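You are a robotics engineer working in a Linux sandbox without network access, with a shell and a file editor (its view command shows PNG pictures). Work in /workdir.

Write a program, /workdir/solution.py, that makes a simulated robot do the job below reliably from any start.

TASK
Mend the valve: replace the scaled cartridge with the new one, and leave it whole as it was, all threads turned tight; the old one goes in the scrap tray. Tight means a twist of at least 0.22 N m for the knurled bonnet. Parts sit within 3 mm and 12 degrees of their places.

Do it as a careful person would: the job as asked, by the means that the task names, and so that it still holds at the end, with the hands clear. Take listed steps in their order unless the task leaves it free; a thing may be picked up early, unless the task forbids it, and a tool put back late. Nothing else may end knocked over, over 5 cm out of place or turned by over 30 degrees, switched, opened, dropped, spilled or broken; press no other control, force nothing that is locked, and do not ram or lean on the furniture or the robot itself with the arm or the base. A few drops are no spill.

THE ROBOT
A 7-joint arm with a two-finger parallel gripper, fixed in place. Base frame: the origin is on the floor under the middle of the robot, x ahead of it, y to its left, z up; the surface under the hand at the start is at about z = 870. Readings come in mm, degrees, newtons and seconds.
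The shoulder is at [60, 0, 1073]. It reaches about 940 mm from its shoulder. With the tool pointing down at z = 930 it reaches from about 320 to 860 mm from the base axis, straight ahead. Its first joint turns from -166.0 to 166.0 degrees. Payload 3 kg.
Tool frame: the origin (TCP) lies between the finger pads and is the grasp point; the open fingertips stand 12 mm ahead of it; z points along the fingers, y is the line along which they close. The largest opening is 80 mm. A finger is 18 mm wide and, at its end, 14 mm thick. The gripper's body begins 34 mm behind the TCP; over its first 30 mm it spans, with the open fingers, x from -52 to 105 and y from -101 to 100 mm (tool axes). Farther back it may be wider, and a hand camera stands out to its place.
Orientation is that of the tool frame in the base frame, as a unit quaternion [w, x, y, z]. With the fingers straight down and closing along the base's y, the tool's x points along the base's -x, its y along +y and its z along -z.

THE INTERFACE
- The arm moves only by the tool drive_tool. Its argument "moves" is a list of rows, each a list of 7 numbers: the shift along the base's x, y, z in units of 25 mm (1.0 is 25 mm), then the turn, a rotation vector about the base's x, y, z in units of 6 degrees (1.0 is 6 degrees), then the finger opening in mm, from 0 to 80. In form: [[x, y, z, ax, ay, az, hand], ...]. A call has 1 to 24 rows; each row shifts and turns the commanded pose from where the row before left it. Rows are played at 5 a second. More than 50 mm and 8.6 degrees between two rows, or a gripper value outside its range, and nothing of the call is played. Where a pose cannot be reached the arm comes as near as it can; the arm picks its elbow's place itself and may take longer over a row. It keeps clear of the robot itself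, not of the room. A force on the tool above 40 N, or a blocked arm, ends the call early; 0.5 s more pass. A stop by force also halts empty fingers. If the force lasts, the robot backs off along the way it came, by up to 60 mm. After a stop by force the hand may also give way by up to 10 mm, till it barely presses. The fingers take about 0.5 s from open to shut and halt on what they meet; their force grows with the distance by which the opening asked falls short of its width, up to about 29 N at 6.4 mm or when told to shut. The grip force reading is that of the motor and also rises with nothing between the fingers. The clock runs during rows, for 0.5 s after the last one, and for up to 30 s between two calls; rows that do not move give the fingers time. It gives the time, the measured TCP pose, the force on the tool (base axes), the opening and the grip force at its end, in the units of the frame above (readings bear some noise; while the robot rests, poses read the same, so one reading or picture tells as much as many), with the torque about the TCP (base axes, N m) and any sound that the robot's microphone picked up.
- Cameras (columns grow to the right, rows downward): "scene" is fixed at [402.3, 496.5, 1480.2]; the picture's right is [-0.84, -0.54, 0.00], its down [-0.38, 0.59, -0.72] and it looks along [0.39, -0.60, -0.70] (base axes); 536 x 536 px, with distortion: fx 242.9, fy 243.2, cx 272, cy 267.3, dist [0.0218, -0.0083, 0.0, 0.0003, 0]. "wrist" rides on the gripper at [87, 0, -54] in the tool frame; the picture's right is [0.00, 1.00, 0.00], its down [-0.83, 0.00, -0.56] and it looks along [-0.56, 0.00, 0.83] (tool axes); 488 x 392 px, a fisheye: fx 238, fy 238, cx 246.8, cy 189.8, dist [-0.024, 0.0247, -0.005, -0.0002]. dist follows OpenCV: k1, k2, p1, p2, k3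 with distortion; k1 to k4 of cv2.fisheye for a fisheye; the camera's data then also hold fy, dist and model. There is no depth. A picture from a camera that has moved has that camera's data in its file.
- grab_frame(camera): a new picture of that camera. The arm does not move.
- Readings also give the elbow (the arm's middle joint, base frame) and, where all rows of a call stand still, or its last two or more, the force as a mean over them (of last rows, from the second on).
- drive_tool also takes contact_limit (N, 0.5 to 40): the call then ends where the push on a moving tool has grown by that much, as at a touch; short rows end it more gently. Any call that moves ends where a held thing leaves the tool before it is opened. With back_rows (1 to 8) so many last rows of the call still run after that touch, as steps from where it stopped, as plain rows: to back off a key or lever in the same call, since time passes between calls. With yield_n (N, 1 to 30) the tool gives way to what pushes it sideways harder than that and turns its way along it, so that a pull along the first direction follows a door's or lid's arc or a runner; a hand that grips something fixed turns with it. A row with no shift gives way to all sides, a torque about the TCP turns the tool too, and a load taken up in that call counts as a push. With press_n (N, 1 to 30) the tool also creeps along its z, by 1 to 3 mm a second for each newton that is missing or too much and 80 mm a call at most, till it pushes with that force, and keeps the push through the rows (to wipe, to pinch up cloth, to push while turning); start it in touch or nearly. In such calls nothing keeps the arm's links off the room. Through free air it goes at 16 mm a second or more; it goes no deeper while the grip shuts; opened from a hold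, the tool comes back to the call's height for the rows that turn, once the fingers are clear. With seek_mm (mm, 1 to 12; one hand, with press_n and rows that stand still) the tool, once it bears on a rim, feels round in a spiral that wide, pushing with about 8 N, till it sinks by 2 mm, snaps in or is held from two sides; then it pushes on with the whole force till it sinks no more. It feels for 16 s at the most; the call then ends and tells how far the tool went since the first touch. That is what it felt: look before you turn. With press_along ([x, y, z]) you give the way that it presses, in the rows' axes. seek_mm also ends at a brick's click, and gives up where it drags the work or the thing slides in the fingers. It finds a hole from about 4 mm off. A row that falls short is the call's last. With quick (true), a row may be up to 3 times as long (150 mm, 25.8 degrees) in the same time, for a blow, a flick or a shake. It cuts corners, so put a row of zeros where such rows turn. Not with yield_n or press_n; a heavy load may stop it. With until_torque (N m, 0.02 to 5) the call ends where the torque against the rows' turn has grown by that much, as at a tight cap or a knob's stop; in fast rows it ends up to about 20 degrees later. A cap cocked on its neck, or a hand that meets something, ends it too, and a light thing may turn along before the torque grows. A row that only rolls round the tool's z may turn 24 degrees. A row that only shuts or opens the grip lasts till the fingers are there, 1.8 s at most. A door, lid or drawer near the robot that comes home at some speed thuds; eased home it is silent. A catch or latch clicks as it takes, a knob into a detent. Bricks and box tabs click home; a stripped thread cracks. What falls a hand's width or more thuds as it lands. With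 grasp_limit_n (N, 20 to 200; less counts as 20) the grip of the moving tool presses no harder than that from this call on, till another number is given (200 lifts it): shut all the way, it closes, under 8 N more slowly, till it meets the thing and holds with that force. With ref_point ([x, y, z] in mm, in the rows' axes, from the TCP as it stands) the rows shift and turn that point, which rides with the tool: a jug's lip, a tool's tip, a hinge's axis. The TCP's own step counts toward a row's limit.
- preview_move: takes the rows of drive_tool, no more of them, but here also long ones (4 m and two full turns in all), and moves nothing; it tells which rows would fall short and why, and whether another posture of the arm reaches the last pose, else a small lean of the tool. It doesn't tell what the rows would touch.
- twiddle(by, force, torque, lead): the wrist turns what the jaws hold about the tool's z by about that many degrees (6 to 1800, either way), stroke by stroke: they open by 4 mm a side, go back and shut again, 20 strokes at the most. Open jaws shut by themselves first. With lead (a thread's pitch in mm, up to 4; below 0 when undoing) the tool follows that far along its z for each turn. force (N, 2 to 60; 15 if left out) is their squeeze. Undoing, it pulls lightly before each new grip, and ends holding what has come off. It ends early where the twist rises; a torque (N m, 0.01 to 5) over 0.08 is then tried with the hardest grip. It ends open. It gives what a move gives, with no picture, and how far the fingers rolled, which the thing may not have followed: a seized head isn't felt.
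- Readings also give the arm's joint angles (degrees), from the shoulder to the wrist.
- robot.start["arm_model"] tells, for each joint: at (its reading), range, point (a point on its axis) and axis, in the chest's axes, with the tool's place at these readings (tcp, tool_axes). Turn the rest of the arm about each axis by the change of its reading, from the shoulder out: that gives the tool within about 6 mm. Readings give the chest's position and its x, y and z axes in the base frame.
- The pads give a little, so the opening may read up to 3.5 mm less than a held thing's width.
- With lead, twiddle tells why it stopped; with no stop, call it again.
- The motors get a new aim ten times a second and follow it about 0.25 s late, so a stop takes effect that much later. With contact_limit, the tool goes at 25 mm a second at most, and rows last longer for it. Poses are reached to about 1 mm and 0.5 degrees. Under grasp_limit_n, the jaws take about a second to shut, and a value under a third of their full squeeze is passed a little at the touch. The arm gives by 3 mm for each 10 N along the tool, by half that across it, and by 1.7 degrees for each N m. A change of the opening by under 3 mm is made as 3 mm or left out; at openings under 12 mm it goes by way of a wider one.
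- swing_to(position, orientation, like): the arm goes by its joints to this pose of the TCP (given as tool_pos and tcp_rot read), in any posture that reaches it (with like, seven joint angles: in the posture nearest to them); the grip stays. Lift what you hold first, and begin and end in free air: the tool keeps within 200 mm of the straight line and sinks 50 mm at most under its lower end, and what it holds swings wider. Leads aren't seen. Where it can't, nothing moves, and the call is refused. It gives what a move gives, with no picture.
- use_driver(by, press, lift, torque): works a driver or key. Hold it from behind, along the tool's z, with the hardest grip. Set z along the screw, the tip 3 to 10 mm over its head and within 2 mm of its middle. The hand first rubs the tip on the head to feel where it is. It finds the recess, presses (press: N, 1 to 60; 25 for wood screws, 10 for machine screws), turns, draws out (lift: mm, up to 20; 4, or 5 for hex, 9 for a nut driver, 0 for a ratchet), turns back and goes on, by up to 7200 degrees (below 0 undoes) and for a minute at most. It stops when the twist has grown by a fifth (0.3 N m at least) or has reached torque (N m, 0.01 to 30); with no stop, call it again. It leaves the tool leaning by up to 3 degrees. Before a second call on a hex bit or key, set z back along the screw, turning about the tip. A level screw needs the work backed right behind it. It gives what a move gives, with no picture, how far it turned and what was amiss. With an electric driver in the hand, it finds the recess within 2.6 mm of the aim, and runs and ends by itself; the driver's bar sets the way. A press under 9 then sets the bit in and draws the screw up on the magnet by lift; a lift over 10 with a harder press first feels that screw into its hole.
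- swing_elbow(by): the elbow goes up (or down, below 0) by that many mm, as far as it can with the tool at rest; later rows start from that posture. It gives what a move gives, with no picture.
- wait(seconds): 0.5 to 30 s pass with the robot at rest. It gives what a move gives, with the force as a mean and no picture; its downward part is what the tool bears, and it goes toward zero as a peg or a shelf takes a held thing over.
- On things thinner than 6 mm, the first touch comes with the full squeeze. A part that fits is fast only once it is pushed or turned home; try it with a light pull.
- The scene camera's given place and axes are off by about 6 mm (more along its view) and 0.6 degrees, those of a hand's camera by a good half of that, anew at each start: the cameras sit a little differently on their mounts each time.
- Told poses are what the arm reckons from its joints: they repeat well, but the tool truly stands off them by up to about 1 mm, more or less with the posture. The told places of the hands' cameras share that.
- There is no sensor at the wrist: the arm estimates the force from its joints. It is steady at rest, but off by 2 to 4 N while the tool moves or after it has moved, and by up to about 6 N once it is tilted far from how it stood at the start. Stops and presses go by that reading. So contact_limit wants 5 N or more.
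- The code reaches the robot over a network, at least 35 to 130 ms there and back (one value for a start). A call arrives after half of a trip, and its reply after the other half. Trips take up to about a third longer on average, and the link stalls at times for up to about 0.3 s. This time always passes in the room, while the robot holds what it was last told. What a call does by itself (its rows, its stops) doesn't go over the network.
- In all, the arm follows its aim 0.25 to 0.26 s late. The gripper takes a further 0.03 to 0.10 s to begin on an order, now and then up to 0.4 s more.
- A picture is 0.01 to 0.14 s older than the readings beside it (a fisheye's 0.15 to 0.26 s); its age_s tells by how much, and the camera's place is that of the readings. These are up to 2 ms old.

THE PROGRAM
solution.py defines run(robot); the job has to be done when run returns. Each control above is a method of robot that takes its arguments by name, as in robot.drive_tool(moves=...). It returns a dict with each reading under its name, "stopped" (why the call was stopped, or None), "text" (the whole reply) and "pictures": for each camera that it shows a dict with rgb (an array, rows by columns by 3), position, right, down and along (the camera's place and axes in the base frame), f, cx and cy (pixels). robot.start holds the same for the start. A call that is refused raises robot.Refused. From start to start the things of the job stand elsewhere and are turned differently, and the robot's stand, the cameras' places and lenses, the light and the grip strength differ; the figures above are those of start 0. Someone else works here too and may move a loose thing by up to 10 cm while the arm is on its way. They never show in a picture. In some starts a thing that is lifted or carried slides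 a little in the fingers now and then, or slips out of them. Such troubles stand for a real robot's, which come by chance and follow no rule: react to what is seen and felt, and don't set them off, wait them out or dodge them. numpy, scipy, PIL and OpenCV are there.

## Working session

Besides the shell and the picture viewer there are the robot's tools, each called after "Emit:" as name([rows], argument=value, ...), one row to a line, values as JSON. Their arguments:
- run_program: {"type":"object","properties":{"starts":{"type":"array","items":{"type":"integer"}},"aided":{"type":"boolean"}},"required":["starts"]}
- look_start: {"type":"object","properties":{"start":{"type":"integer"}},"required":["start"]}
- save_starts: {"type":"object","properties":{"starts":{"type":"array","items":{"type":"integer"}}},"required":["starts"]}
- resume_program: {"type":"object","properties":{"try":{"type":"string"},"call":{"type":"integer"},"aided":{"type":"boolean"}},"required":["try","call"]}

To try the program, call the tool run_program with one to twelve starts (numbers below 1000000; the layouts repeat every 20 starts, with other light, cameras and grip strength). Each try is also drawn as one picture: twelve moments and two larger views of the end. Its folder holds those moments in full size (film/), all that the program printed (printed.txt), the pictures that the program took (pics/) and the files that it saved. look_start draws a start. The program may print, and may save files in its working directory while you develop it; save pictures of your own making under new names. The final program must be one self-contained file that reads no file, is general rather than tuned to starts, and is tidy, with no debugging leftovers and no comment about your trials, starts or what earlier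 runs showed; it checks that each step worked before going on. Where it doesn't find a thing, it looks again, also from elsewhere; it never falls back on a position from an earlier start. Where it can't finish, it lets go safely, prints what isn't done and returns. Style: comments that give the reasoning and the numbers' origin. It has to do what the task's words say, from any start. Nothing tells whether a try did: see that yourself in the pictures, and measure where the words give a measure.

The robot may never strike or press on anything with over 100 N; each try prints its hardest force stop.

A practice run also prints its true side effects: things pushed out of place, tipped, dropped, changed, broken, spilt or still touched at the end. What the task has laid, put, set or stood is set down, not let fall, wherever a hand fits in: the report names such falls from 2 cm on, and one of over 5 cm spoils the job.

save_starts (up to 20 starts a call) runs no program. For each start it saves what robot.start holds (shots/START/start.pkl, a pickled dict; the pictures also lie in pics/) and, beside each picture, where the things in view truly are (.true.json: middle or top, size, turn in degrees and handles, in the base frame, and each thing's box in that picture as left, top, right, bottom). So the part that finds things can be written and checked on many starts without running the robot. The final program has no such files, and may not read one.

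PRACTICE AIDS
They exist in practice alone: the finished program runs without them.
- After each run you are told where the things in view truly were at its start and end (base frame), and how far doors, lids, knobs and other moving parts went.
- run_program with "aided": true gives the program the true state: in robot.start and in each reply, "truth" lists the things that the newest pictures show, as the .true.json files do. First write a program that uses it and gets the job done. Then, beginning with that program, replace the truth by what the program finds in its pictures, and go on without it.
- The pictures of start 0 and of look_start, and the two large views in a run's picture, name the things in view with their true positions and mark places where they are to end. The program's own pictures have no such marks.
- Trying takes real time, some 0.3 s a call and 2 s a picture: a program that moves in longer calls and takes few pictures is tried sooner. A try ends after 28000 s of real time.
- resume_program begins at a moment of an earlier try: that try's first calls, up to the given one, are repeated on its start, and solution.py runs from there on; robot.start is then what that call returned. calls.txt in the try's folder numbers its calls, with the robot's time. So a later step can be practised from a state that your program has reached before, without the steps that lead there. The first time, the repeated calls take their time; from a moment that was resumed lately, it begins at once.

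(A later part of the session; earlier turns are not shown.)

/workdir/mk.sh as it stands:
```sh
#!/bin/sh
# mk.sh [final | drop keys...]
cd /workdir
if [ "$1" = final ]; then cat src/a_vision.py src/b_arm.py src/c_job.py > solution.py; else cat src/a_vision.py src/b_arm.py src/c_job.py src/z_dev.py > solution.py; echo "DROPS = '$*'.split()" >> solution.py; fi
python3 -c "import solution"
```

View /workdir/runs/051_start15/film.png

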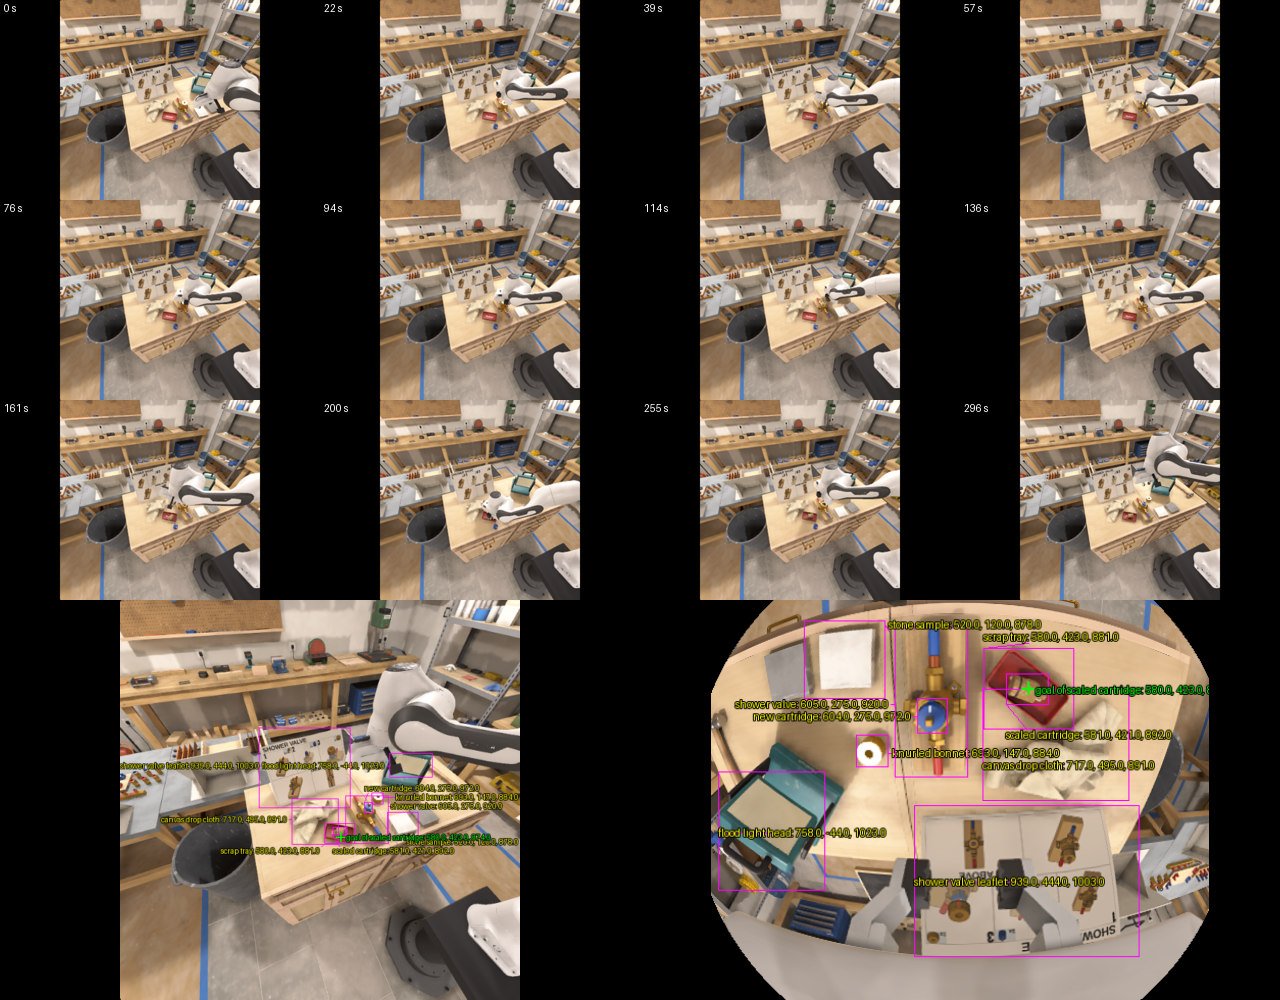

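```bash
cd /workdir && cat > solution.py <<'EOF'
def run(robot):
    def go(rows, **k):
        r = robot.drive_tool(moves=rows, **k)
        print(r['tool_pos'], r['grip_width'], r['stopped'], [(t['name'], t['centre']) for t in r.get('truth', []) if 'scaled' in t['name']])
    go([[0,0,1,0,0,0,0]]*3 + [[0,0,0,0,0,0,0]]*3)
    go([[.1,0,0,0,0,0,0]]*3)
    go([[0,0,-1,0,0,0,0]]*2 + [[0,0,-.1,0,0,0,0]]*13)
    go([[0,0,0,0,0,0,48]]*3)
    go([[0,0,1,0,0,0,48]]*6)
EOF
grep -n "def grip" -A22 src/b_arm.py
```

```text
159:    def grip(self, width):
160-        """Shut the jaws on something of a known width."""
161-        self.opening = 0.0
162-        self.play([np.zeros(6)] * 2)
163-        if abs(self.reading["grip_width"] - width) > 3.6:    # the pads give by up to 3.5 mm
164-            raise Mishap("the jaws did not close on the part")
165-        self.gripped = self.reading["grip_width"]
166-
167-    def load(self):
168-        """The upward force on the tool, as a mean over some still rows."""
169-        self.play([np.zeros(6)] * 3)
170-        return self.reading["mean force"][2]
```

Emit:
resume_program(try="051_start15", call=135, aided=true)

```text
start 15: the program ran to its end; ended at 211 s after 5 calls; force stops 0; side effects: wj scaled was dropped, not set down; picture: runs/052_start15/film.png
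truly, at the start (base frame, mm): new cartridge middle [468.0, 419.0, 900.0], turned -94.0 degrees; knurled bonnet middle [605.0, 275.0, 973.0], turned -90.0 degrees; scaled cartridge middle [603.0, 275.0, 972.0], turned -90.0 degrees; tray top [580.0, 423.0, 874.0], turned -123.0 degrees; shower valve middle [605.0, 275.0, 920.0], turned -90.0 degrees; stone sample middle [520.0, 120.0, 878.0], turned -96.0 degrees; scrap tray middle [580.0, 423.0, 881.0], turned -123.0 degrees; stone sample middle [521.0, -12.0, 878.0], turned -90.0 degrees; canvas drop cloth middle [717.0, 495.0, 891.0], its own corners [[694.0, 503.0, 872.0], [772.0, 371.0, 871.0], [711.0, 445.0, 928.0], [612.0, 631.0, 872.0]], 17% lying open; flood light head middle [758.0, -44.0, 1023.0], turned to 0.0 degrees (shut 0.0, open 60.0)
truly, at the end (base frame, mm): new cartridge middle [468.0, 419.0, 900.0], turned -94.0 degrees; scaled cartridge middle [570.0, 422.0, 892.0], turned 22.0 degrees; tray top [580.0, 423.0, 874.0], turned -123.0 degrees; scrap tray middle [580.0, 423.0, 881.0], turned -123.0 degrees; shower valve middle [605.0, 275.0, 920.0], turned -90.0 degrees; canvas drop cloth middle [717.0, 495.0, 891.0], its own corners [[694.0, 503.0, 872.0], [772.0, 371.0, 871.0], [711.0, 445.0, 928.0], [612.0, 631.0, 872.0]], 17% lying open; island cabinet drawer middle [631.0, 500.0, 740.0], slid to 0.0 (shut 0.0, open 400.0); stone sample middle [520.0, 120.0, 878.0], turned -96.0 degrees; shower valve leaflet middle [939.0, 444.0, 1003.0], turned -86.0 degrees
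truly, parts that move: flood light head turns from 0 (shut) to 60 (open) degrees: 0 at the start, 0 to 0 on the way, 0 at the end; island cabinet drawer slides from 0 (shut) to 400 (open) mm: 0 at the start, 0 to 0 on the way, 0 at the end; drawer cabinet drawer slides from 0 (shut) to 400 (open) mm: 0 at the start, 0 to 0 on the way, 0 at the end
[565.0, 413.6, 990.6] 36.0 None [('scaled cartridge', [561.0, 422.0, 978.0])]
[572.7, 414.1, 990.1] 36.0 None [('scaled cartridge', [569.0, 423.0, 978.0])]
[573.4, 414.3, 907.5] 36.0 None [('scaled cartridge', [569.0, 423.0, 895.0])]
[573.4, 414.3, 907.5] 47.9 None [('scaled cartridge', [570.0, 422.0, 892.0])]
[573.0, 413.4, 1057.8] 47.9 None [('scaled cartridge', [570.0, 422.0, 892.0])]
```

```bash
cd /workdir && cat > solution.py <<'EOF'
def run(robot):
    def go(rows, **k):
        r = robot.drive_tool(moves=rows, **k)
        print(r['tool_pos'], r['grip_width'], r['stopped'], [(t['name'], t['centre']) for t in r.get('truth', []) if 'scaled' in t['name']])
    go([[0,0,1,0,0,0,0]]*3 + [[0,0,0,0,0,0,0]]*3)
    go([[-.4,.7,0,0,0,0,0]]*5)
    go([[0,0,-1,0,0,0,0]]*2 + [[0,0,-.1,0,0,0,0]]*15)
    go([[0,0,0,0,0,0,48]]*3)
    go([[0,0,1,0,0,0,48]]*6)
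EOF
```

```text
(no output)
```

Emit:
resume_program(try="051_start15", call=135, aided=true)

```text
start 15: the program ran to its end; ended at 212 s after 5 calls; force stops 0; side effects: none; picture: runs/053_start15/film.png
truly, at the start (base frame, mm): new cartridge middle [468.0, 419.0, 900.0], turned -94.0 degrees; knurled bonnet middle [605.0, 275.0, 973.0], turned -90.0 degrees; scaled cartridge middle [603.0, 275.0, 972.0], turned -90.0 degrees; tray top [580.0, 423.0, 874.0], turned -123.0 degrees; shower valve middle [605.0, 275.0, 920.0], turned -90.0 degrees; stone sample middle [520.0, 120.0, 878.0], turned -96.0 degrees; scrap tray middle [580.0, 423.0, 881.0], turned -123.0 degrees; stone sample middle [521.0, -12.0, 878.0], turned -90.0 degrees; canvas drop cloth middle [717.0, 495.0, 891.0], its own corners [[694.0, 503.0, 872.0], [772.0, 371.0, 871.0], [711.0, 445.0, 928.0], [612.0, 631.0, 872.0]], 17% lying open; flood light head middle [758.0, -44.0, 1023.0], turned to 0.0 degrees (shut 0.0, open 60.0)
truly, at the end (base frame, mm): new cartridge middle [468.0, 419.0, 900.0], turned -94.0 degrees; scaled cartridge middle [514.0, 511.0, 888.0], turned 26.0 degrees; tray top [580.0, 423.0, 874.0], turned -123.0 degrees; scrap tray middle [580.0, 423.0, 881.0], turned -123.0 degrees; canvas drop cloth middle [717.0, 495.0, 891.0], its own corners [[694.0, 503.0, 872.0], [772.0, 371.0, 871.0], [711.0, 445.0, 928.0], [612.0, 631.0, 872.0]], 17% lying open; shower valve middle [605.0, 275.0, 920.0], turned -90.0 degrees; island cabinet drawer middle [631.0, 500.0, 740.0], slid to 0.0 (shut 0.0, open 400.0); stone sample middle [520.0, 120.0, 878.0], turned -96.0 degrees; shower valve leaflet middle [939.0, 444.0, 1003.0], turned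 -86.0 degrees
truly, parts that move: flood light head turns from 0 (shut) to 60 (open) degrees: 0 at the start, 0 to 0 on the way, 0 at the end; island cabinet drawer slides from 0 (shut) to 400 (open) mm: 0 at the start, 0 to 0 on the way, 0 at the end
[565.5, 413.4, 990.4] 36.0 None [('scaled cartridge', [562.0, 422.0, 978.0])]
[515.6, 501.1, 990.5] 36.0 None [('scaled cartridge', [512.0, 510.0, 978.0])]
[515.8, 501.4, 903.5] 36.0 None [('scaled cartridge', [512.0, 510.0, 891.0])]
[515.6, 501.5, 902.4] 47.9 None [('scaled cartridge', [514.0, 511.0, 888.0])]
[515.4, 500.9, 1053.3] 47.9 None [('scaled cartridge', [514.0, 511.0, 888.0])]
```

```bash
cd /workdir && ./mk.sh final && cp solution.py final_v6.py && mkdir -p src_v8 && cp src/*.py src_v8/ && awk 'length>120' solution.py | wc -l && wc -l solution.py && python3 -m pyflakes solution.py 2>&1 | head; grep -nE "open\(['\"]|pickle|truth|import " solution.py; grep -niE "trial|\bstart [0-9]|\brun [0-9]|debug|TODO" solution.py; diff final_v5.py solution.py
```

```text
0
1596 solution.py
python3.13: No module named pyflakes
12:from collections import namedtuple
13:from contextlib import suppress
14:from itertools import islice
16:import cv2
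17:import numpy as np
18:from scipy import ndimage
19:from scipy.optimize import least_squares
20:from scipy.spatial.transform import Rotation
787:LONGEST_ROLL = 44.0     # fingertips that start 6 mm behind a lying part's crest run off it after this
805,807c805,807
<     """Whether a cartridge held so can be put into the tray: upright, or lying if
<     it is held by its ends. Across a lying one, the jaws are wider than the tray."""
<     return abs(grip.axes[1, 2]) > 0.8 or any(rest == 0 for _, rest, _ in footings(grip))
---
>     """Whether a cartridge held so can be put into the tray: upright, or lying if it is held
>     by its ends or by the very fingertips. Across a lying one, the jaws are wider than the tray."""
>     return abs(grip.axes[1, 2]) > 0.8 or grip.at[2] > 14 or any(rest == 0 for _, rest, _ in footings(grip))
828a829,833
>         # Fingertips that stay 3 mm over the tray's rim still reach to within 12 degrees
>         # of the widest of a cartridge that lies in there, which friction makes up for.
>         x, y, z = middle(part, pose)
>         if TRAY_RIM - 2 < z < TRAY_RIM + 15:
>             yield from (Grasp(hand((x, y, TRAY_RIM + 15), along + turn), width + 16, width, 30) for turn in (0, 180))
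861a867
>         self.scrapped = False   # whether the old cartridge has been set down in the tray
1501,1502d1506
<             # If it fell into the tray, it gets one try at being set down properly.
<             fell = OLD not in self.seen
1504c1508,1509
<             if self.in_tray(OLD, pose) and not fell:
---
>             # If it only fell into the tray, it has yet to be set down properly.
>             if self.scrapped and self.in_tray(OLD, pose):
1513a1519
>         self.scrapped = True
1578c1584
<               job.scrap_old_cartridge: "put the old cartridge in the tray",
---
>               job.scrap_old_cartridge: "set the old cartridge down in the tray",
```

```bash
cd /workdir && cat src/a_vision.py | head -330
```

```text
"""Replace the scaled cartridge of a shower valve with the new one.

The bonnet is unscrewed and parked on the bench, the old cartridge goes into
the scrap tray, the new one goes into the valve with its lug in the slot, and
the bonnet is screwed back on until the wrist feels it tight.

All things are found with the wrist camera, by fitting the outlines of
cylinders to edges in its pictures. Every step begins by looking and ends with
a check, so a step that went wrong (a part was moved, or slipped) is simply
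begun again. Units are mm, degrees, N and N m.
"""
from collections import namedtuple
from contextlib import suppress
from itertools import islice

import cv2
import numpy as np
from scipy import ndimage
from scipy.optimize import least_squares
from scipy.spatial.transform import Rotation


# ---------------------------------------------------------------- geometry

def unit(vectors):
    return vectors / (np.linalg.norm(vectors, axis=-1, keepdims=True) + 1e-9)


def wrap(angle):
    return (angle + 180) % 360 - 180


def spin(x=0.0, y=0.0, z=0.0):
    """The matrix of a rotation vector."""
    return Rotation.from_rotvec([x, y, z], degrees=True).as_matrix()


def rotation_vector(matrix):
    return Rotation.from_matrix(matrix).as_rotvec(degrees=True)


def bearing(vector):
    return np.degrees(np.arctan2(vector[1], vector[0]))


def apart(a, b):
    """The distance between two places, seen from above."""
    return np.hypot(a[0] - b[0], a[1] - b[1])


def grid(*axes):
    return np.stack(np.meshgrid(*axes, indexing="ij"), -1).reshape(-1, len(axes))


class Pose:
    """A rigid frame. `pose @ other` chains frames or carries points out of it."""

    def __init__(self, at=(0, 0, 0), axes=np.eye(3)):
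        self.at = np.array(at, float)
        self.axes = axes

    def __matmul__(self, other):
        if isinstance(other, Pose):
            return Pose(self @ other.at, self.axes @ other.axes)
        return np.asarray(other, float) @ self.axes.T + self.at

    def inverse(self):
        return Pose(-self.at @ self.axes, self.axes.T)

    def shifted(self, x=0.0, y=0.0, z=0.0):
        return Pose(self.at + (x, y, z), self.axes)

    def at_height(self, z):
        return self.shifted(z=z - self.at[2])

    @property
    def yaw(self):
        return bearing(self.axes[:, 0])

    @property
    def lean(self):
        """The angle between the frame's z and straight up."""
        return np.degrees(np.arccos(np.clip(self.axes[2, 2], -1, 1)))


# ------------------------------------------------------------------- parts
# Sizes were measured on the parts, from pictures and by touch. A part's frame
# has its origin in the middle of its underside, z up along its axis, and x
# towards the key: the cartridge's lug, or the valve's slot and blue pipe.

BENCH = 870.0           # height of the bench top, as the task gives it
NECK_TOP = BENCH + 106  # rim of the valve's bore
CARTRIDGE_SEAT = BENCH + 72   # underside of a cartridge that is fully home
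BONNET_SEAT = BENCH + 89      # underside of the bonnet when it is tight
PITCH = 2.0             # of the bonnet's thread
THREAD = 4 * 360.0      # from where the thread takes to the seat
SLEEVE_Z = 53.0         # the pipes' coloured sleeves, above the bench
SLEEVE_FROM, SLEEVE_TO = 77.1, 115.2    # and from the valve's axis
BODY_TOP, STEM_TOP = 42.0, 61.0         # of a cartridge
STEM_WIDTH = 10.0       # its square stem: 8.5 across the flats, 12 across the corners
TRAY_SIZE = (130.0, 75.0)
TRAY_FLOOR, TRAY_RIM = BENCH + 4, BENCH + 22
# A part that is let go at this lean settles on the nearest face; it would
# take twice as much to make it tip the other way.
SETTLES = 16

# A cylinder from end `a` to end `b`. `channel` is the picture channel in which
# its edges are sought, and `edges` says which of them show there:
#   "outer"  the silhouette          "crown"  only its arc at end b
#   "band"   the side's outline      "rim"    the whole circle at end b
#   "ring"   the circle at end b, where the side faces the eye
#   "sunk"   the circle at end b, deep in a cup: only from within 27 degrees
Drum = namedtuple("Drum", "a b radius edges channel")

VALVE = (Drum((SLEEVE_FROM, 0, SLEEVE_Z), (SLEEVE_TO, 0, SLEEVE_Z), 7.8, "band", "blue"),
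         Drum((-SLEEVE_FROM, 0, SLEEVE_Z), (-SLEEVE_TO, 0, SLEEVE_Z), 7.8, "band", "red"))
CLOSED_VALVE = VALVE + (Drum((0, 0, 89), (0, 0, 117), 25.3, "crown", "rgb"),)
# What the hand has to keep off, as upright columns: x, y, radius and top.
VALVE_COLUMNS = np.vstack([grid(np.arange(-110, 111, 20), [0], [17], [70]),             # pipes
                           grid([0], [-34, 34], [16], [70]),                            # side plugs
                           grid(np.arange(-108, 109, 12), [-31, 31], [15], [38])])      # wooden block

# `marks` are details that tell a part's top from its underside. `height` is
# that of its body, and `length` includes the stem; `hold` is the height at
# which the jaws best take the body.
Part = namedtuple("Part", "name body marks radius height length hold")
STEM = Drum((0, 0, BODY_TOP), (0, 0, STEM_TOP), 5.0, "outer", "rgb")
O_RING = Drum((0, 0, 9), (0, 0, 9.8), 17.7, "ring", "line")
SCALE = Drum((0, 0, BODY_TOP - 1), (0, 0, BODY_TOP), 17.0, "rim", "rgb")      # a white crust on the top
HOLE = Drum((0, 0, 27), (0, 0, 28), 8.6, "rim", "rgb")
BORE = Drum((0, 0, 1), (0, 0, 0), 21.5, "rim", "rgb")
INNER_HOLE = Drum((0, 0, 27), (0, 0, 26), 8.6, "sunk", "rgb")
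# A cartridge's ends are chamfered by 1 mm.
NEW = Part("new cartridge", Drum((0, 0, 1), (0, 0, BODY_TOP - 1), 17.5, "outer", "blue"),
           (STEM, O_RING), 17.5, BODY_TOP, STEM_TOP, 32.0)
OLD = Part("old cartridge", Drum((0, 0, 1), (0, 0, BODY_TOP - 0.5), 17.6, "outer", "rgb"),
           (STEM, O_RING, SCALE), 17.5, BODY_TOP, STEM_TOP, 32.0)
BONNET = Part("bonnet", Drum((0, 0, 0), (0, 0, 28), 25.3, "outer", "rgb"),
              (HOLE, BORE, INNER_HOLE), 25.4, 28.0, 28.0, 14.0)


def middle(part, pose):
    return pose @ (0, 0, part.height / 2)


def hull(part, pose):
    """Points on a part's two rims and at its tip."""
    turns = np.radians(np.arange(0, 360, 20))
    rims = [(part.radius * np.cos(turn), part.radius * np.sin(turn), z) for turn in turns for z in (0, part.height)]
    return pose @ [*rims, (0, 0, part.length)]


def at_rest(part, pose, floor):
    """A pose that nearly stands or lies on a floor, made to do so exactly."""
    lean = 90 * round(pose.lean / 90)
    if abs(pose.lean - lean) > SETTLES or hull(part, pose)[:, 2].min() > floor + 6:
        return pose
    level = Pose(middle(part, pose), spin(z=bearing(pose.axes[:, 2])) @ spin(y=lean)) @ Pose((0, 0, -part.height / 2))
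    return level.shifted(z=floor - hull(part, level)[:, 2].min())


def tray_rim(tray, inset):
    """Points all round the tray's rim, so far inside its outer edge."""
    points = grid(np.linspace(-1, 1, 21), np.linspace(-1, 1, 13))
    points = points[abs(points).max(1) == 1] * (np.array(TRAY_SIZE) / 2 - inset)
    return tray.at_height(TRAY_RIM) @ np.pad(points, ((0, 0), (0, 1)))


def outline(drum, eyes, spacing):
    """Points on a drum's edges as seen from each eye, all in the part's frame.

    Returns the points, the edge's direction at each, and which of them show.
    """
    a, b = np.array(drum.a, float), np.array(drum.b, float)
    axis = unit(b - a)
    first = unit(np.cross(axis, (0, 1, 0)))
    angles = np.linspace(0, 2 * np.pi, int(2 * np.pi * drum.radius / spacing) + 6, endpoint=False)
    ring = np.outer(np.cos(angles), first) + np.outer(np.sin(angles), np.cross(axis, first))
    side = (eyes - a) @ ring.T > drum.radius
    # A line on the side is lost where that is seen at a grazing angle.
    square = (eyes - a) @ ring.T > drum.radius + 0.3 * np.linalg.norm(eyes - a, axis=1, keepdims=True)
    steep = (unit(eyes - b) @ axis > np.cos(np.radians(27)))[:, None]
    pieces = []
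    for end, outward in ((a, -1), (b, 1)):
        face = (outward * (eyes - end) @ axis > 0)[:, None] & np.ones_like(side)
        top = face & (outward > 0)
        shows = {"outer": side != face, "crown": top & ~side, "band": side, "rim": top,
                 "ring": square & (outward > 0), "sunk": top & steep}[drum.edges]
        pieces.append((end + drum.radius * ring, np.cross(axis, ring), shows))
    if drum.edges in ("outer", "band"):
        # The two lines along which the line of sight grazes the side.
        radial = eyes - a - np.outer((eyes - a) @ axis, axis)
        cosine = np.minimum(drum.radius / (np.linalg.norm(radial, axis=1, keepdims=True) + 1e-9), 1)
        count = int(np.linalg.norm(b - a) / spacing)
        line = a + np.outer((np.arange(count) + 0.5) / count, b - a)
        for sign in (-1, 1):
            graze = cosine * unit(radial) + sign * np.sqrt(1 - cosine ** 2) * np.cross(axis, unit(radial))
            pieces.append((line + drum.radius * graze[:, None], axis, np.tile(cosine < 1, count)))
    points = [np.broadcast_to(p, shows.shape + (3,)) for p, _, shows in pieces]
    ways = [np.broadcast_to(w, shows.shape + (3,)) for _, w, shows in pieces]
    return np.concatenate(points, 1), np.concatenate(ways, 1), np.hstack([p[2] for p in pieces])


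# ------------------------------------------------------------------ vision

def sample(image, pixels):
    """Interpolated values of an image with channels, at (column, row) pixels."""
    where = [pixels[..., 1], pixels[..., 0]]
    return np.stack([ndimage.map_coordinates(image[..., c], where, order=1, mode="nearest")
                     for c in range(image.shape[2])], -1)


class View:
    """A picture of the wrist's fisheye camera, with its place."""

    def __init__(self, picture, mount):
        told = Pose(picture["position"], np.array([picture[k] for k in ("right", "down", "along")]).T)
        self.pose = told @ mount
        self.focus = np.array([picture["f"], picture["fy"]])
        self.centre = np.array([picture["cx"], picture["cy"]])
        self.lens = np.r_[1, picture["dist"]]
        self.rgb = picture["rgb"].astype(np.float32)
        red, green, blue = cv2.split(self.rgb)
        # Linear in the colours, so that blur does not shift an edge. In "blue"
        # and "red" the thing is brighter than wood, brass and copper.
        self.channels = {"rgb": self.rgb, "blue": (blue - red)[..., None],
                         "red": (red - 2 * green)[..., None], "line": self.rgb.max(-1, keepdims=True)}
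        # Masks by colour ratios, which hold in any brightness; the small
        # offsets keep out the grain of dark places.
        red, green, blue = cv2.split(cv2.GaussianBlur(self.rgb, (0, 0), 0.8))
        self.blue = (blue > 1.35 * red + 8) & (blue > 1.15 * green + 4)
        self.red = (red > 1.75 * green + 8) & (red > 1.6 * blue + 8) & (green < 1.35 * blue + 8)
        self.brass = (blue < 0.55 * red) & ~self.red | (green > 235)    # it may glare
        # The room shows inside the lens's circle and above the gripper's body.
        rows, columns = red.shape
        self.open = np.zeros(red.shape, np.uint8)
        cv2.circle(self.open, np.int32(self.centre), int(1.03 * self.focus[0]), 1, -1)
        cv2.rectangle(self.open, (0, 0), (columns - 1, rows - 1), 0, 5)
        self.open[int(0.85 * rows):] = 0

    def hide(self, corners):
        """Leave out what lies behind a convex body close to the camera."""
        cv2.fillConvexPoly(self.open, cv2.convexHull(np.int32(self.project(corners))), 0)

    def project(self, points, correction=Pose()):
        local = (self.pose @ correction).inverse() @ points
        angle = np.arctan2(np.hypot(local[..., 0], local[..., 1]), local[..., 2])
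        radius = angle * np.polyval(self.lens[::-1], angle ** 2)
        return self.centre + self.focus * unit(local[..., :2]) * radius[..., None]

    def on_plane(self, pixels, height):
        """Where the pixels' rays meet a level plane; far away if they do not."""
        offset = (np.asarray(pixels, float) - self.centre) / self.focus
        angles = np.linspace(0, 1.5, 300)
        angle = np.interp(np.linalg.norm(offset, axis=-1, keepdims=True),
                          angles * np.polyval(self.lens[::-1], angles ** 2), angles)
        rays = np.concatenate([unit(offset) * np.sin(angle), np.cos(angle)], -1) @ self.pose.axes.T
        return self.pose.at + rays * (height - self.pose.at[2]) / np.minimum(rays[..., 2:], -0.01)

    def shows(self, pixels):
        return ndimage.map_coordinates(self.open, [pixels[..., 1], pixels[..., 0]], order=0) > 0

    def trace(self, drum, pose, spacing, shifts=np.zeros((1, 3))):
        """A drum's outline for each shift of its part: points in the part's
        frame, their pixels, the outward normals there, and which are in view."""
        points, ways, shown = outline(drum, pose.inverse() @ (self.pose.at - shifts), spacing)
        pixels = self.project(pose @ points + shifts[:, None])
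        normals = unit(self.project(pose @ (points + 0.1 * ways) + shifts[:, None]) - pixels)
        normals = normals[..., ::-1] * (1, -1)
        inner = self.project(pose @ (np.add(drum.a, drum.b) / 2) + shifts[:, None])
        normals *= np.sign(np.sum((pixels - inner) * normals, -1, keepdims=True))
        return points, pixels, normals, shown & self.shows(pixels)

    def step_across(self, channel, pixels, normals, half):
        """How much a channel falls across pixels; for "rgb" how much it changes,
        and for "line" how much darker it is there than to both sides."""
        image = self.channels[channel]
        if channel == "line":
            sides = np.minimum(sample(image, pixels - 3 * normals), sample(image, pixels + 3 * normals))
            return (sides - sample(image, pixels))[..., 0]
        change = sample(image, pixels - half * normals) - sample(image, pixels + half * normals)
        return np.linalg.norm(change, axis=-1) if channel == "rgb" else change[..., 0]

    def score(self, drum, pose, shifts, reach=2.0):
        """From 0 to 1, how well a drum's outline lies within `reach` pixels of
        edges, for each shift."""
        _, pixels, normals, shown = self.trace(drum, pose, 10.0, shifts)
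        across = self.step_across(drum.channel, pixels, normals, reach)
        along = self.step_across(drum.channel, pixels, normals[..., ::-1] * (1, -1), reach)
        return np.sum(np.clip((across - abs(along)) / 40, 0, 1) * shown, 1) / np.maximum(shown.sum(1), 12)

    def find_edges(self, channel, pixels, normals, reach):
        """The offset of the best edge along each normal, and a weight for it."""
        offsets = np.arange(-reach - 0.5, reach + 0.6, 0.5)
        normals = normals[:, None]
        steps = self.step_across(channel, pixels[:, None] + offsets[:, None] * normals, normals, 0.5)
        best = 1 + np.argmax(steps[:, 1:-1] * (1 - 0.4 * (offsets[1:-1] / reach) ** 2), 1)
        before, peak, after = (steps[np.arange(len(best)), best + k] for k in (-1, 0, 1))
        # Grain makes steps of up to 6 grey levels; a clear edge has 20 or more.
        found = (peak >= np.maximum(before, after)) & (peak > 6)
        between = 0.25 * (before - after) / np.minimum(before - 2 * peak + after, -1e-6)
        # The parts are darker than the bench, whose light spills 0.3 px over them.
        return found * (offsets[best] + between + 0.3), found * np.minimum(peak / 20, 1)


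# `support` is the share of the outline that lies on a clear edge.
Fit = namedtuple("Fit", "pose support correction")


def fit(drums, pose, views, spread, pivot=None, reaches=(5, 3, 2), mount_spread=(0,) * 6):
    """Move a part's pose until its outline lies on the edges in the views.

    `spread` says how far it is expected to shift along and turn about the axes
    of `pivot` (0: not at all), and `mount_spread` the same for the camera on
    its mount. `reaches` are the pixels searched on each side, round by round.
    """
    pivot = pivot or Pose(pose.at)
    local = pivot.inverse() @ pose
    spread = np.array([*spread, *mount_spread], float)
    free = spread > 0

    def unpack(x):
        d = np.zeros(12)
        d[free] = x * spread[free]
        return pivot @ Pose(d[:3], spin(*d[3:6])) @ local, Pose(d[6:9], spin(*d[9:]))

    def misses(x):
        moved, correction = unpack(x)
        return np.concatenate([np.sum((view.project(moved @ points, correction) - edges) * normals, 1)
                               for view, points, edges, normals, _ in matches])
```

Emit:
run_program(starts=[280,281,282,283,284,285,286,287,288,289])

```text
start 280: the program ran to its end; ended at 422 s after 320 calls; force stops 0; side effects: none; picture: runs/054_start280/film.png
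truly, at the start (base frame, mm): new cartridge middle [543.0, 295.0, 900.0], turned -101.0 degrees; knurled bonnet middle [655.0, 175.0, 973.0], turned -90.0 degrees; scaled cartridge middle [654.0, 175.0, 972.0], turned -90.0 degrees; tray top [659.0, 311.0, 874.0], turned -108.0 degrees
truly, at the end (base frame, mm): new cartridge middle [653.0, 176.0, 972.0], turned -90.0 degrees; knurled bonnet middle [654.0, 176.0, 973.0], turned -89.0 degrees; scaled cartridge middle [657.0, 311.0, 904.0], turned -120.0 degrees; tray top [659.0, 311.0, 874.0], turned -108.0 degrees; shower valve middle [654.0, 176.0, 920.0], turned -90.0 degrees; scrap tray middle [659.0, 311.0, 881.0], turned -108.0 degrees; canvas drop cloth middle [767.0, 395.0, 891.0], its own corners [[745.0, 403.0, 872.0], [823.0, 271.0, 871.0], [761.0, 344.0, 928.0], [662.0, 531.0, 872.0]], 17% lying open; stone sample middle [570.0, 19.0, 878.0], turned -96.0 degrees; flood light head middle [808.0, -145.0, 1023.0], turned to 0.0 degrees (shut 0.0, open 60.0); shower valve leaflet middle [973.0, 401.0, 1003.0], turned -92.0 degrees
truly, parts that move: flood light head turns from 0 (shut) to 60 (open) degrees: 0 at the start, 0 to 0 on the way, 0 at the end; island cabinet drawer slides from 0 (shut) to 400 (open) mm: 0 at the start, 0 to 0 on the way, 0 at the end; drawer cabinet drawer slides from 0 (shut) to 400 (open) mm: 0 at the start, 0 to 0 on the way, 0 at the end
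Trouble: the part slipped out of the fingers.
Trouble: the new cartridge has moved.
The bonnet is tight, at 0.57 N m.
The valve is mended.

start 281: the program ran to its end; ended at 383 s after 285 calls; force stops 0; side effects: none; picture: runs/054_start281/film.png
truly, at the start (base frame, mm): new cartridge middle [628.0, 366.0, 900.0], turned -61.0 degrees; knurled bonnet middle [605.0, 175.0, 973.0], turned -90.0 degrees; tray top [504.0, 424.0, 874.0], turned -82.0 degrees; scrap tray middle [504.0, 424.0, 881.0], turned -82.0 degrees; shower valve middle [605.0, 175.0, 920.0], turned -90.0 degrees
truly, at the end (base frame, mm): new cartridge middle [604.0, 176.0, 972.0], turned -91.0 degrees; knurled bonnet middle [605.0, 176.0, 973.0], turned -106.0 degrees; scaled cartridge middle [504.0, 424.0, 904.0], turned -90.0 degrees; tray top [504.0, 424.0, 874.0], turned -82.0 degrees; shower valve middle [605.0, 176.0, 920.0], turned -90.0 degrees; canvas drop cloth middle [717.0, 395.0, 891.0], its own corners [[695.0, 403.0, 872.0], [773.0, 271.0, 871.0], [711.0, 344.0, 928.0], [612.0, 531.0, 872.0]], 17% lying open; stone sample middle [520.0, 19.0, 878.0], turned -96.0 degrees; scrap tray middle [504.0, 424.0, 881.0], turned -82.0 degrees; flood light head middle [758.0, -145.0, 1023.0], turned to 0.0 degrees (shut 0.0, open 60.0)
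truly, parts that move: flood light head turns from 0 (shut) to 60 (open) degrees: 0 at the start, 0 to 0 on the way, 0 at the end; island cabinet drawer slides from 0 (shut) to 400 (open) mm: 0 at the start, 0 to 0 on the way, 0 at the end; drawer cabinet drawer slides from 0 (shut) to 400 (open) mm: 0 at the start, 0 to 0 on the way, 0 at the end; flood light switch turns from 0 (shut) to 50 (open) degrees: -0 at the start, -0 to -0 on the way, -0 at the end
The bonnet is tight, at 0.66 N m.
The valve is mended.

start 282: the program ran to its end; ended at 338 s after 262 calls; force stops 0; side effects: none; picture: runs/054_start282/film.png
truly, at the start (base frame, mm): new cartridge middle [530.0, 326.0, 900.0], turned 5.0 degrees; knurled bonnet middle [605.0, 225.0, 973.0], turned -90.0 degrees; scaled cartridge middle [604.0, 225.0, 972.0], turned -90.0 degrees; tray top [508.0, 466.0, 874.0], turned -84.0 degrees; shower valve middle [605.0, 225.0, 920.0], turned -90.0 degrees; stone sample middle [520.0, 69.0, 878.0], turned -96.0 degrees; stone sample middle [521.0, -62.0, 878.0], turned -90.0 degrees; flood light head middle [758.0, -95.0, 1023.0], turned to 0.0 degrees (shut 0.0, open 60.0); scrap tray middle [508.0, 466.0, 881.0], turned -84.0 degrees; canvas drop cloth middle [717.0, 445.0, 891.0], its own corners [[695.0, 453.0, 872.0], [773.0, 321.0, 871.0], [711.0, 394.0, 928.0], [612.0, 581.0, 872.0]], 17% lying open
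truly, at the end (base frame, mm): new cartridge middle [604.0, 226.0, 972.0], turned -90.0 degrees; knurled bonnet middle [605.0, 226.0, 973.0], turned -90.0 degrees; scaled cartridge middle [506.0, 467.0, 904.0], turned -90.0 degrees; tray top [508.0, 466.0, 874.0], turned -84.0 degrees; shower valve middle [605.0, 226.0, 920.0], turned -90.0 degrees; canvas drop cloth middle [717.0, 445.0, 891.0], its own corners [[695.0, 453.0, 872.0], [773.0, 321.0, 871.0], [711.0, 394.0, 928.0], [612.0, 581.0, 872.0]], 17% lying open; stone sample middle [520.0, 69.0, 878.0], turned -96.0 degrees; scrap tray middle [508.0, 466.0, 881.0], turned -84.0 degrees; flood light head middle [758.0, -95.0, 1023.0], turned to 0.0 degrees (shut 0.0, open 60.0); shower valve leaflet middle [938.0, 405.0, 1003.0], turned -93.0 degrees
truly, parts that move: flood light head turns from 0 (shut) to 60 (open) degrees: 0 at the start, 0 to 0 on the way, 0 at the end; island cabinet drawer slides from 0 (shut) to 400 (open) mm: 0 at the start, 0 to 0 on the way, 0 at the end; drawer cabinet drawer slides from 0 (shut) to 400 (open) mm: 0 at the start, 0 to 0 on the way, 0 at the end
The bonnet is tight, at 0.54 N m.
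The valve is mended.

start 283: the program ran to its end; ended at 349 s after 261 calls; force stops 0; side effects: none; picture: runs/054_start283/film.png
truly, at the start (base frame, mm): new cartridge middle [475.0, 367.0, 900.0], turned 118.0 degrees; knurled bonnet middle [605.0, 225.0, 973.0], turned -90.0 degrees; scaled cartridge middle [604.0, 225.0, 972.0], turned -90.0 degrees; tray top [502.0, 505.0, 874.0], turned -84.0 degrees; scrap tray middle [502.0, 505.0, 881.0], turned -84.0 degrees; shower valve middle [605.0, 225.0, 920.0], turned -90.0 degrees
truly, at the end (base frame, mm): new cartridge middle [603.0, 226.0, 972.0], turned -91.0 degrees; knurled bonnet middle [605.0, 226.0, 973.0], turned -90.0 degrees; scaled cartridge middle [500.0, 506.0, 904.0], turned -90.0 degrees; tray top [502.0, 505.0, 874.0], turned -84.0 degrees; shower valve middle [605.0, 226.0, 920.0], turned -90.0 degrees; canvas drop cloth middle [717.0, 445.0, 891.0], its own corners [[695.0, 453.0, 872.0], [773.0, 321.0, 871.0], [711.0, 394.0, 928.0], [612.0, 581.0, 872.0]], 17% lying open; stone sample middle [520.0, 69.0, 878.0], turned -96.0 degrees; scrap tray middle [502.0, 505.0, 881.0], turned -84.0 degrees; shower valve leaflet middle [927.0, 409.0, 1003.0], turned -88.0 degrees; flood light head middle [758.0, -95.0, 1023.0], turned to 0.0 degrees (shut 0.0, open 60.0)
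truly, parts that move: flood light head turns from 0 (shut) to 60 (open) degrees: 0 at the start, 0 to 0 on the way, 0 at the end; island cabinet drawer slides from 0 (shut) to 400 (open) mm: 0 at the start, 0 to 0 on the way, 0 at the end; drawer cabinet drawer slides from 0 (shut) to 400 (open) mm: 0 at the start, 0 to 0 on the way, 0 at the end; flood light switch turns from 0 (shut) to 50 (open) degrees: -0 at the start, -0 to -0 on the way, -0 at the end
The bonnet is tight, at 0.71 N m.
The valve is mended.

start 284: the program ran to its end; ended at 365 s after 268 calls; force stops 0; side effects: none; picture: runs/054_start284/film.png
truly, at the start (base frame, mm): new cartridge middle [609.0, 330.0, 900.0], turned -98.0 degrees; knurled bonnet middle [655.0, 225.0, 973.0], turned -90.0 degrees; scaled cartridge middle [654.0, 225.0, 972.0], turned -90.0 degrees; tray top [545.0, 439.0, 874.0], turned -91.0 degrees; stone sample middle [571.0, -62.0, 878.0], turned -90.0 degrees; stone sample middle [570.0, 70.0, 878.0], turned -96.0 degrees; flood light head middle [808.0, -94.0, 1023.0], turned to 0.0 degrees (shut 0.0, open 60.0)
truly, at the end (base frame, mm): new cartridge middle [651.0, 224.0, 972.0], turned -91.0 degrees; knurled bonnet middle [653.0, 224.0, 973.0], turned -91.0 degrees; scaled cartridge middle [543.0, 439.0, 904.0], turned -90.0 degrees; tray top [545.0, 439.0, 874.0], turned -91.0 degrees; shower valve middle [653.0, 224.0, 920.0], turned -91.0 degrees; canvas drop cloth middle [767.0, 445.0, 891.0], its own corners [[744.0, 453.0, 872.0], [822.0, 321.0, 871.0], [761.0, 395.0, 928.0], [662.0, 581.0, 872.0]], 17% lying open; scrap tray middle [545.0, 439.0, 881.0], turned -91.0 degrees; stone sample middle [570.0, 70.0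, 878.0], turned -96.0 degrees; flood light head middle [808.0, -94.0, 1023.0], turned to 0.0 degrees (shut 0.0, open 60.0)
truly, parts that move: flood light head turns from 0 (shut) to 60 (open) degrees: 0 at the start, 0 to 0 on the way, 0 at the end; island cabinet drawer slides from 0 (shut) to 400 (open) mm: 0 at the start, 0 to 0 on the way, 0 at the end; drawer cabinet drawer slides from 0 (shut) to 400 (open) mm: 0 at the start, 0 to 0 on the way, 0 at the end
The bonnet is tight, at 0.59 N m.
The valve is mended.

start 285: the program ran to its end; ended at 348 s after 262 calls; force stops 0; side effects: none; picture: runs/054_start285/film.png
truly, at the start (base frame, mm): new cartridge middle [531.0, 319.0, 900.0], turned -159.0 degrees; knurled bonnet middle [605.0, 225.0, 973.0], turned -90.0 degrees; scaled cartridge middle [604.0, 225.0, 972.0], turned -90.0 degrees; tray top [520.0, 462.0, 874.0], turned -112.0 degrees; scrap tray middle [520.0, 462.0, 881.0], turned -112.0 degrees; shower valve middle [605.0, 225.0, 920.0], turned -90.0 degrees; stone sample middle [520.0, 69.0, 878.0], turned -96.0 degrees; canvas drop cloth middle [717.0, 445.0, 891.0], its own corners [[695.0, 453.0, 872.0], [773.0, 321.0, 871.0], [711.0, 394.0, 928.0], [612.0, 581.0, 872.0]], 17% lying open
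truly, at the end (base frame, mm): new cartridge middle [604.0, 225.0, 972.0], turned -90.0 degrees; knurled bonnet middle [605.0, 226.0, 973.0], turned -92.0 degrees; scaled cartridge middle [517.0, 462.0, 904.0], turned -90.0 degrees; tray top [520.0, 462.0, 874.0], turned -112.0 degrees; shower valve middle [605.0, 226.0, 920.0], turned -90.0 degrees; canvas drop cloth middle [716.0, 444.0, 890.0], its own corners [[694.0, 453.0, 872.0], [773.0, 321.0, 871.0], [705.0, 393.0, 927.0], [612.0, 581.0, 872.0]], 17% lying open; stone sample middle [520.0, 69.0, 878.0], turned -96.0 degrees; scrap tray middle [520.0, 462.0, 881.0], turned -112.0 degrees; flood light head middle [758.0, -95.0, 1023.0], turned to 0.0 degrees (shut 0.0, open 60.0)
truly, parts that move: flood light head turns from 0 (shut) to 60 (open) degrees: 0 at the start, 0 to 0 on the way, 0 at the end; island cabinet drawer slides from 0 (shut) to 400 (open) mm: 0 at the start, 0 to 0 on the way, 0 at the end; drawer cabinet drawer slides from 0 (shut) to 400 (open) mm: 0 at the start, 0 to 0 on the way, 0 at the end
The bonnet is tight, at 0.70 N m.
The valve is mended.

start 286: the program ran to its end; ended at 346 s after 260 calls; force stops 0; side effects: none; picture: runs/054_start286/film.png
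truly, at the start (base frame, mm): new cartridge middle [686.0, 312.0, 900.0], turned 139.0 degrees; knurled bonnet middle [705.0, 225.0, 973.0], turned -90.0 degrees; scaled cartridge middle [704.0, 225.0, 972.0], turned -90.0 degrees; tray top [621.0, 494.0, 874.0], turned -106.0 degrees; stone sample middle [621.0, -62.0, 878.0], turned -90.0 degrees
truly, at the end (base frame, mm): new cartridge middle [703.0, 225.0, 972.0], turned -88.0 degrees; knurled bonnet middle [705.0, 225.0, 973.0], turned -89.0 degrees; scaled cartridge middle [620.0, 493.0, 904.0], turned -90.0 degrees; tray top [621.0, 494.0, 874.0], turned -106.0 degrees; shower valve middle [705.0, 225.0, 920.0], turned -90.0 degrees; stone sample middle [620.0, 70.0, 878.0], turned -96.0 degrees; canvas drop cloth middle [817.0, 445.0, 891.0], its own corners [[794.0, 453.0, 872.0], [872.0, 321.0, 871.0], [811.0, 395.0, 928.0], [712.0, 581.0, 872.0]], 17% lying open; scrap tray middle [621.0, 494.0, 881.0], turned -106.0 degrees; shower valve leaflet middle [1003.0, 421.0, 1003.0], turned -89.0 degrees; flood light head middle [858.0, -94.0, 1023.0], turned to 0.0 degrees (shut 0.0, open 60.0)
truly, parts that move: flood light head turns from 0 (shut) to 60 (open) degrees: 0 at the start, 0 to 0 on the way, 0 at the end; island cabinet drawer slides from 0 (shut) to 400 (open) mm: 0 at the start, 0 to 0 on the way, 0 at the end; drawer cabinet drawer slides from 0 (shut) to 400 (open) mm: 0 at the start, 0 to 0 on the way, 0 at the end
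The bonnet is tight, at 0.52 N m.
The valve is mended.

start 287: the program ran to its end; ended at 350 s after 262 calls; force stops 0; side effects: none; picture: runs/054_start287/film.png
truly, at the start (base frame, mm): new cartridge middle [501.0, 280.0, 900.0], turned -85.0 degrees; knurled bonnet middle [605.0, 175.0, 973.0], turned -90.0 degrees; scaled cartridge middle [604.0, 175.0, 972.0], turned -90.0 degrees; tray top [496.0, 404.0, 874.0], turned -92.0 degrees; flood light head middle [758.0, -145.0, 1023.0], turned to 0.0 degrees (shut 0.0, open 60.0); stone sample middle [521.0, -112.0, 878.0], turned -90.0 degrees; stone sample middle [520.0, 19.0, 878.0], turned -96.0 degrees; flood light switch middle [797.0, -269.0, 915.0], turned to -0.0 degrees (shut 0.0, open 50.0); hammer middle [720.0, -400.0, 886.0], turned -175.0 degrees
truly, at the end (base frame, mm): new cartridge middle [603.0, 176.0, 972.0], turned -90.0 degrees; knurled bonnet middle [605.0, 176.0, 973.0], turned -89.0 degrees; scaled cartridge middle [496.0, 404.0, 904.0], turned -90.0 degrees; tray top [497.0, 404.0, 874.0], turned -92.0 degrees; shower valve middle [605.0, 176.0, 920.0], turned -90.0 degrees; canvas drop cloth middle [717.0, 395.0, 891.0], its own corners [[695.0, 403.0, 872.0], [773.0, 271.0, 871.0], [711.0, 344.0, 928.0], [612.0, 531.0, 872.0]], 17% lying open; stone sample middle [520.0, 19.0, 878.0], turned -96.0 degrees; scrap tray middle [497.0, 404.0, 881.0], turned -92.0 degrees; shower valve leaflet middle [902.0, 396.0, 1003.0], turned -91.0 degrees; flood light head middle [758.0, -145.0, 1023.0], turned to 0.0 degrees (shut 0.0, open 60.0)
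truly, parts that move: flood light head turns from 0 (shut) to 60 (open) degrees: 0 at the start, 0 to 0 on the way, 0 at the end; flood light switch turns from 0 (shut) to 50 (open) degrees: -0 at the start, -0 to -0 on the way, -0 at the end; island cabinet drawer slides from 0 (shut) to 400 (open) mm: 0 at the start, 0 to 0 on the way, 0 at the end; drawer cabinet drawer slides from 0 (shut) to 400 (open) mm: 0 at the start, 0 to 0 on the way, 0 at the end
The bonnet is tight, at 0.60 N m.
The valve is mended.

start 288: the program ran to its end; ended at 331 s after 261 calls; force stops 0; side effects: none; picture: runs/054_start288/film.png
truly, at the start (base frame, mm): new cartridge middle [466.0, 183.0, 900.0], turned -112.0 degrees; knurled bonnet middle [605.0, 75.0, 973.0], turned -90.0 degrees; scaled cartridge middle [604.0, 75.0, 972.0], turned -90.0 degrees; tray top [516.0, 293.0, 874.0], turned -99.0 degrees; shower valve middle [605.0, 75.0, 920.0], turned -90.0 degrees; stone sample middle [520.0, -80.0, 878.0], turned -96.0 degrees; stone sample middle [521.0, -212.0, 878.0], turned -90.0 degrees; flood light head middle [758.0, -244.0, 1023.0], turned to 0.0 degrees (shut 0.0, open 60.0); scrap tray middle [516.0, 293.0, 881.0], turned -99.0 degrees
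truly, at the end (base frame, mm): new cartridge middle [604.0, 76.0, 972.0], turned -91.0 degrees; knurled bonnet middle [605.0, 76.0, 973.0], turned -90.0 degrees; scaled cartridge middle [515.0, 293.0, 904.0], turned -89.0 degrees; tray top [516.0, 293.0, 874.0], turned -99.0 degrees; shower valve middle [605.0, 76.0, 920.0], turned -90.0 degrees; canvas drop cloth middle [717.0, 295.0, 891.0], its own corners [[694.0, 303.0, 872.0], [772.0, 171.0, 871.0], [711.0, 245.0, 928.0], [612.0, 431.0, 872.0]], 17% lying open; scrap tray middle [516.0, 293.0, 881.0], turned -99.0 degrees; stone sample middle [520.0, -80.0, 878.0], turned -96.0 degrees; flood light head middle [758.0, -244.0, 1023.0], turned to 0.0 degrees (shut 0.0, open 60.0)
truly, parts that move: flood light head turns from 0 (shut) to 60 (open) degrees: 0 at the start, 0 to 0 on the way, 0 at the end; island cabinet drawer slides from 0 (shut) to 400 (open) mm: 0 at the start, 0 to 0 on the way, 0 at the end; drawer cabinet drawer slides from 0 (shut) to 400 (open) mm: 0 at the start, 0 to 0 on the way, 0 at the end
The bonnet is tight, at 0.71 N m.
The valve is mended.

start 289: the program ran to its end; ended at 423 s after 299 calls; force stops 0; side effects: none; picture: runs/054_start289/film.png
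truly, at the start (base frame, mm): new cartridge middle [461.0, 286.0, 900.0], turned 35.0 degrees; knurled bonnet middle [555.0, 175.0, 973.0], turned -90.0 degrees; scaled cartridge middle [554.0, 175.0, 972.0], turned -90.0 degrees; tray top [471.0, 421.0, 874.0], turned -82.0 degrees; shower valve middle [555.0, 175.0, 920.0], turned -90.0 degrees; stone sample middle [470.0, 19.0, 878.0], turned -96.0 degrees; scrap tray middle [471.0, 421.0, 881.0], turned -82.0 degrees
truly, at the end (base frame, mm): new cartridge middle [554.0, 177.0, 972.0], turned -90.0 degrees; knurled bonnet middle [556.0, 177.0, 973.0], turned -87.0 degrees; scaled cartridge middle [469.0, 420.0, 904.0], turned -90.0 degrees; tray top [471.0, 421.0, 874.0], turned -82.0 degrees; shower valve middle [556.0, 177.0, 920.0], turned -90.0 degrees; canvas drop cloth middle [667.0, 395.0, 891.0], its own corners [[645.0, 403.0, 872.0], [723.0, 271.0, 871.0], [661.0, 344.0, 928.0], [562.0, 531.0, 872.0]], 17% lying open; stone sample middle [470.0, 19.0, 878.0], turned -96.0 degrees; scrap tray middle [471.0, 421.0, 881.0], turned -82.0 degrees; shower valve leaflet middle [881.0, 360.0, 1003.0], turned -84.0 degrees; flood light head middle [708.0, -145.0, 1023.0], turned to 0.0 degrees (shut 0.0, open 60.0)
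truly, parts that move: flood light head turns from 0 (shut) to 60 (open) degrees: 0 at the start, 0 to 0 on the way, 0 at the end; island cabinet drawer slides from 0 (shut) to 400 (open) mm: 0 at the start, 0 to 0 on the way, 0 at the end; drawer cabinet drawer slides from 0 (shut) to 400 (open) mm: 0 at the start, 0 to 0 on the way, 0 at the end; flood light switch turns from 0 (shut) to 50 (open) degrees: -0 at the start, -0 to -0 on the way, -0 at the end
Trouble: the part slipped out of the fingers.
The bonnet is tight, at 0.43 N m.
The valve is mended.
```

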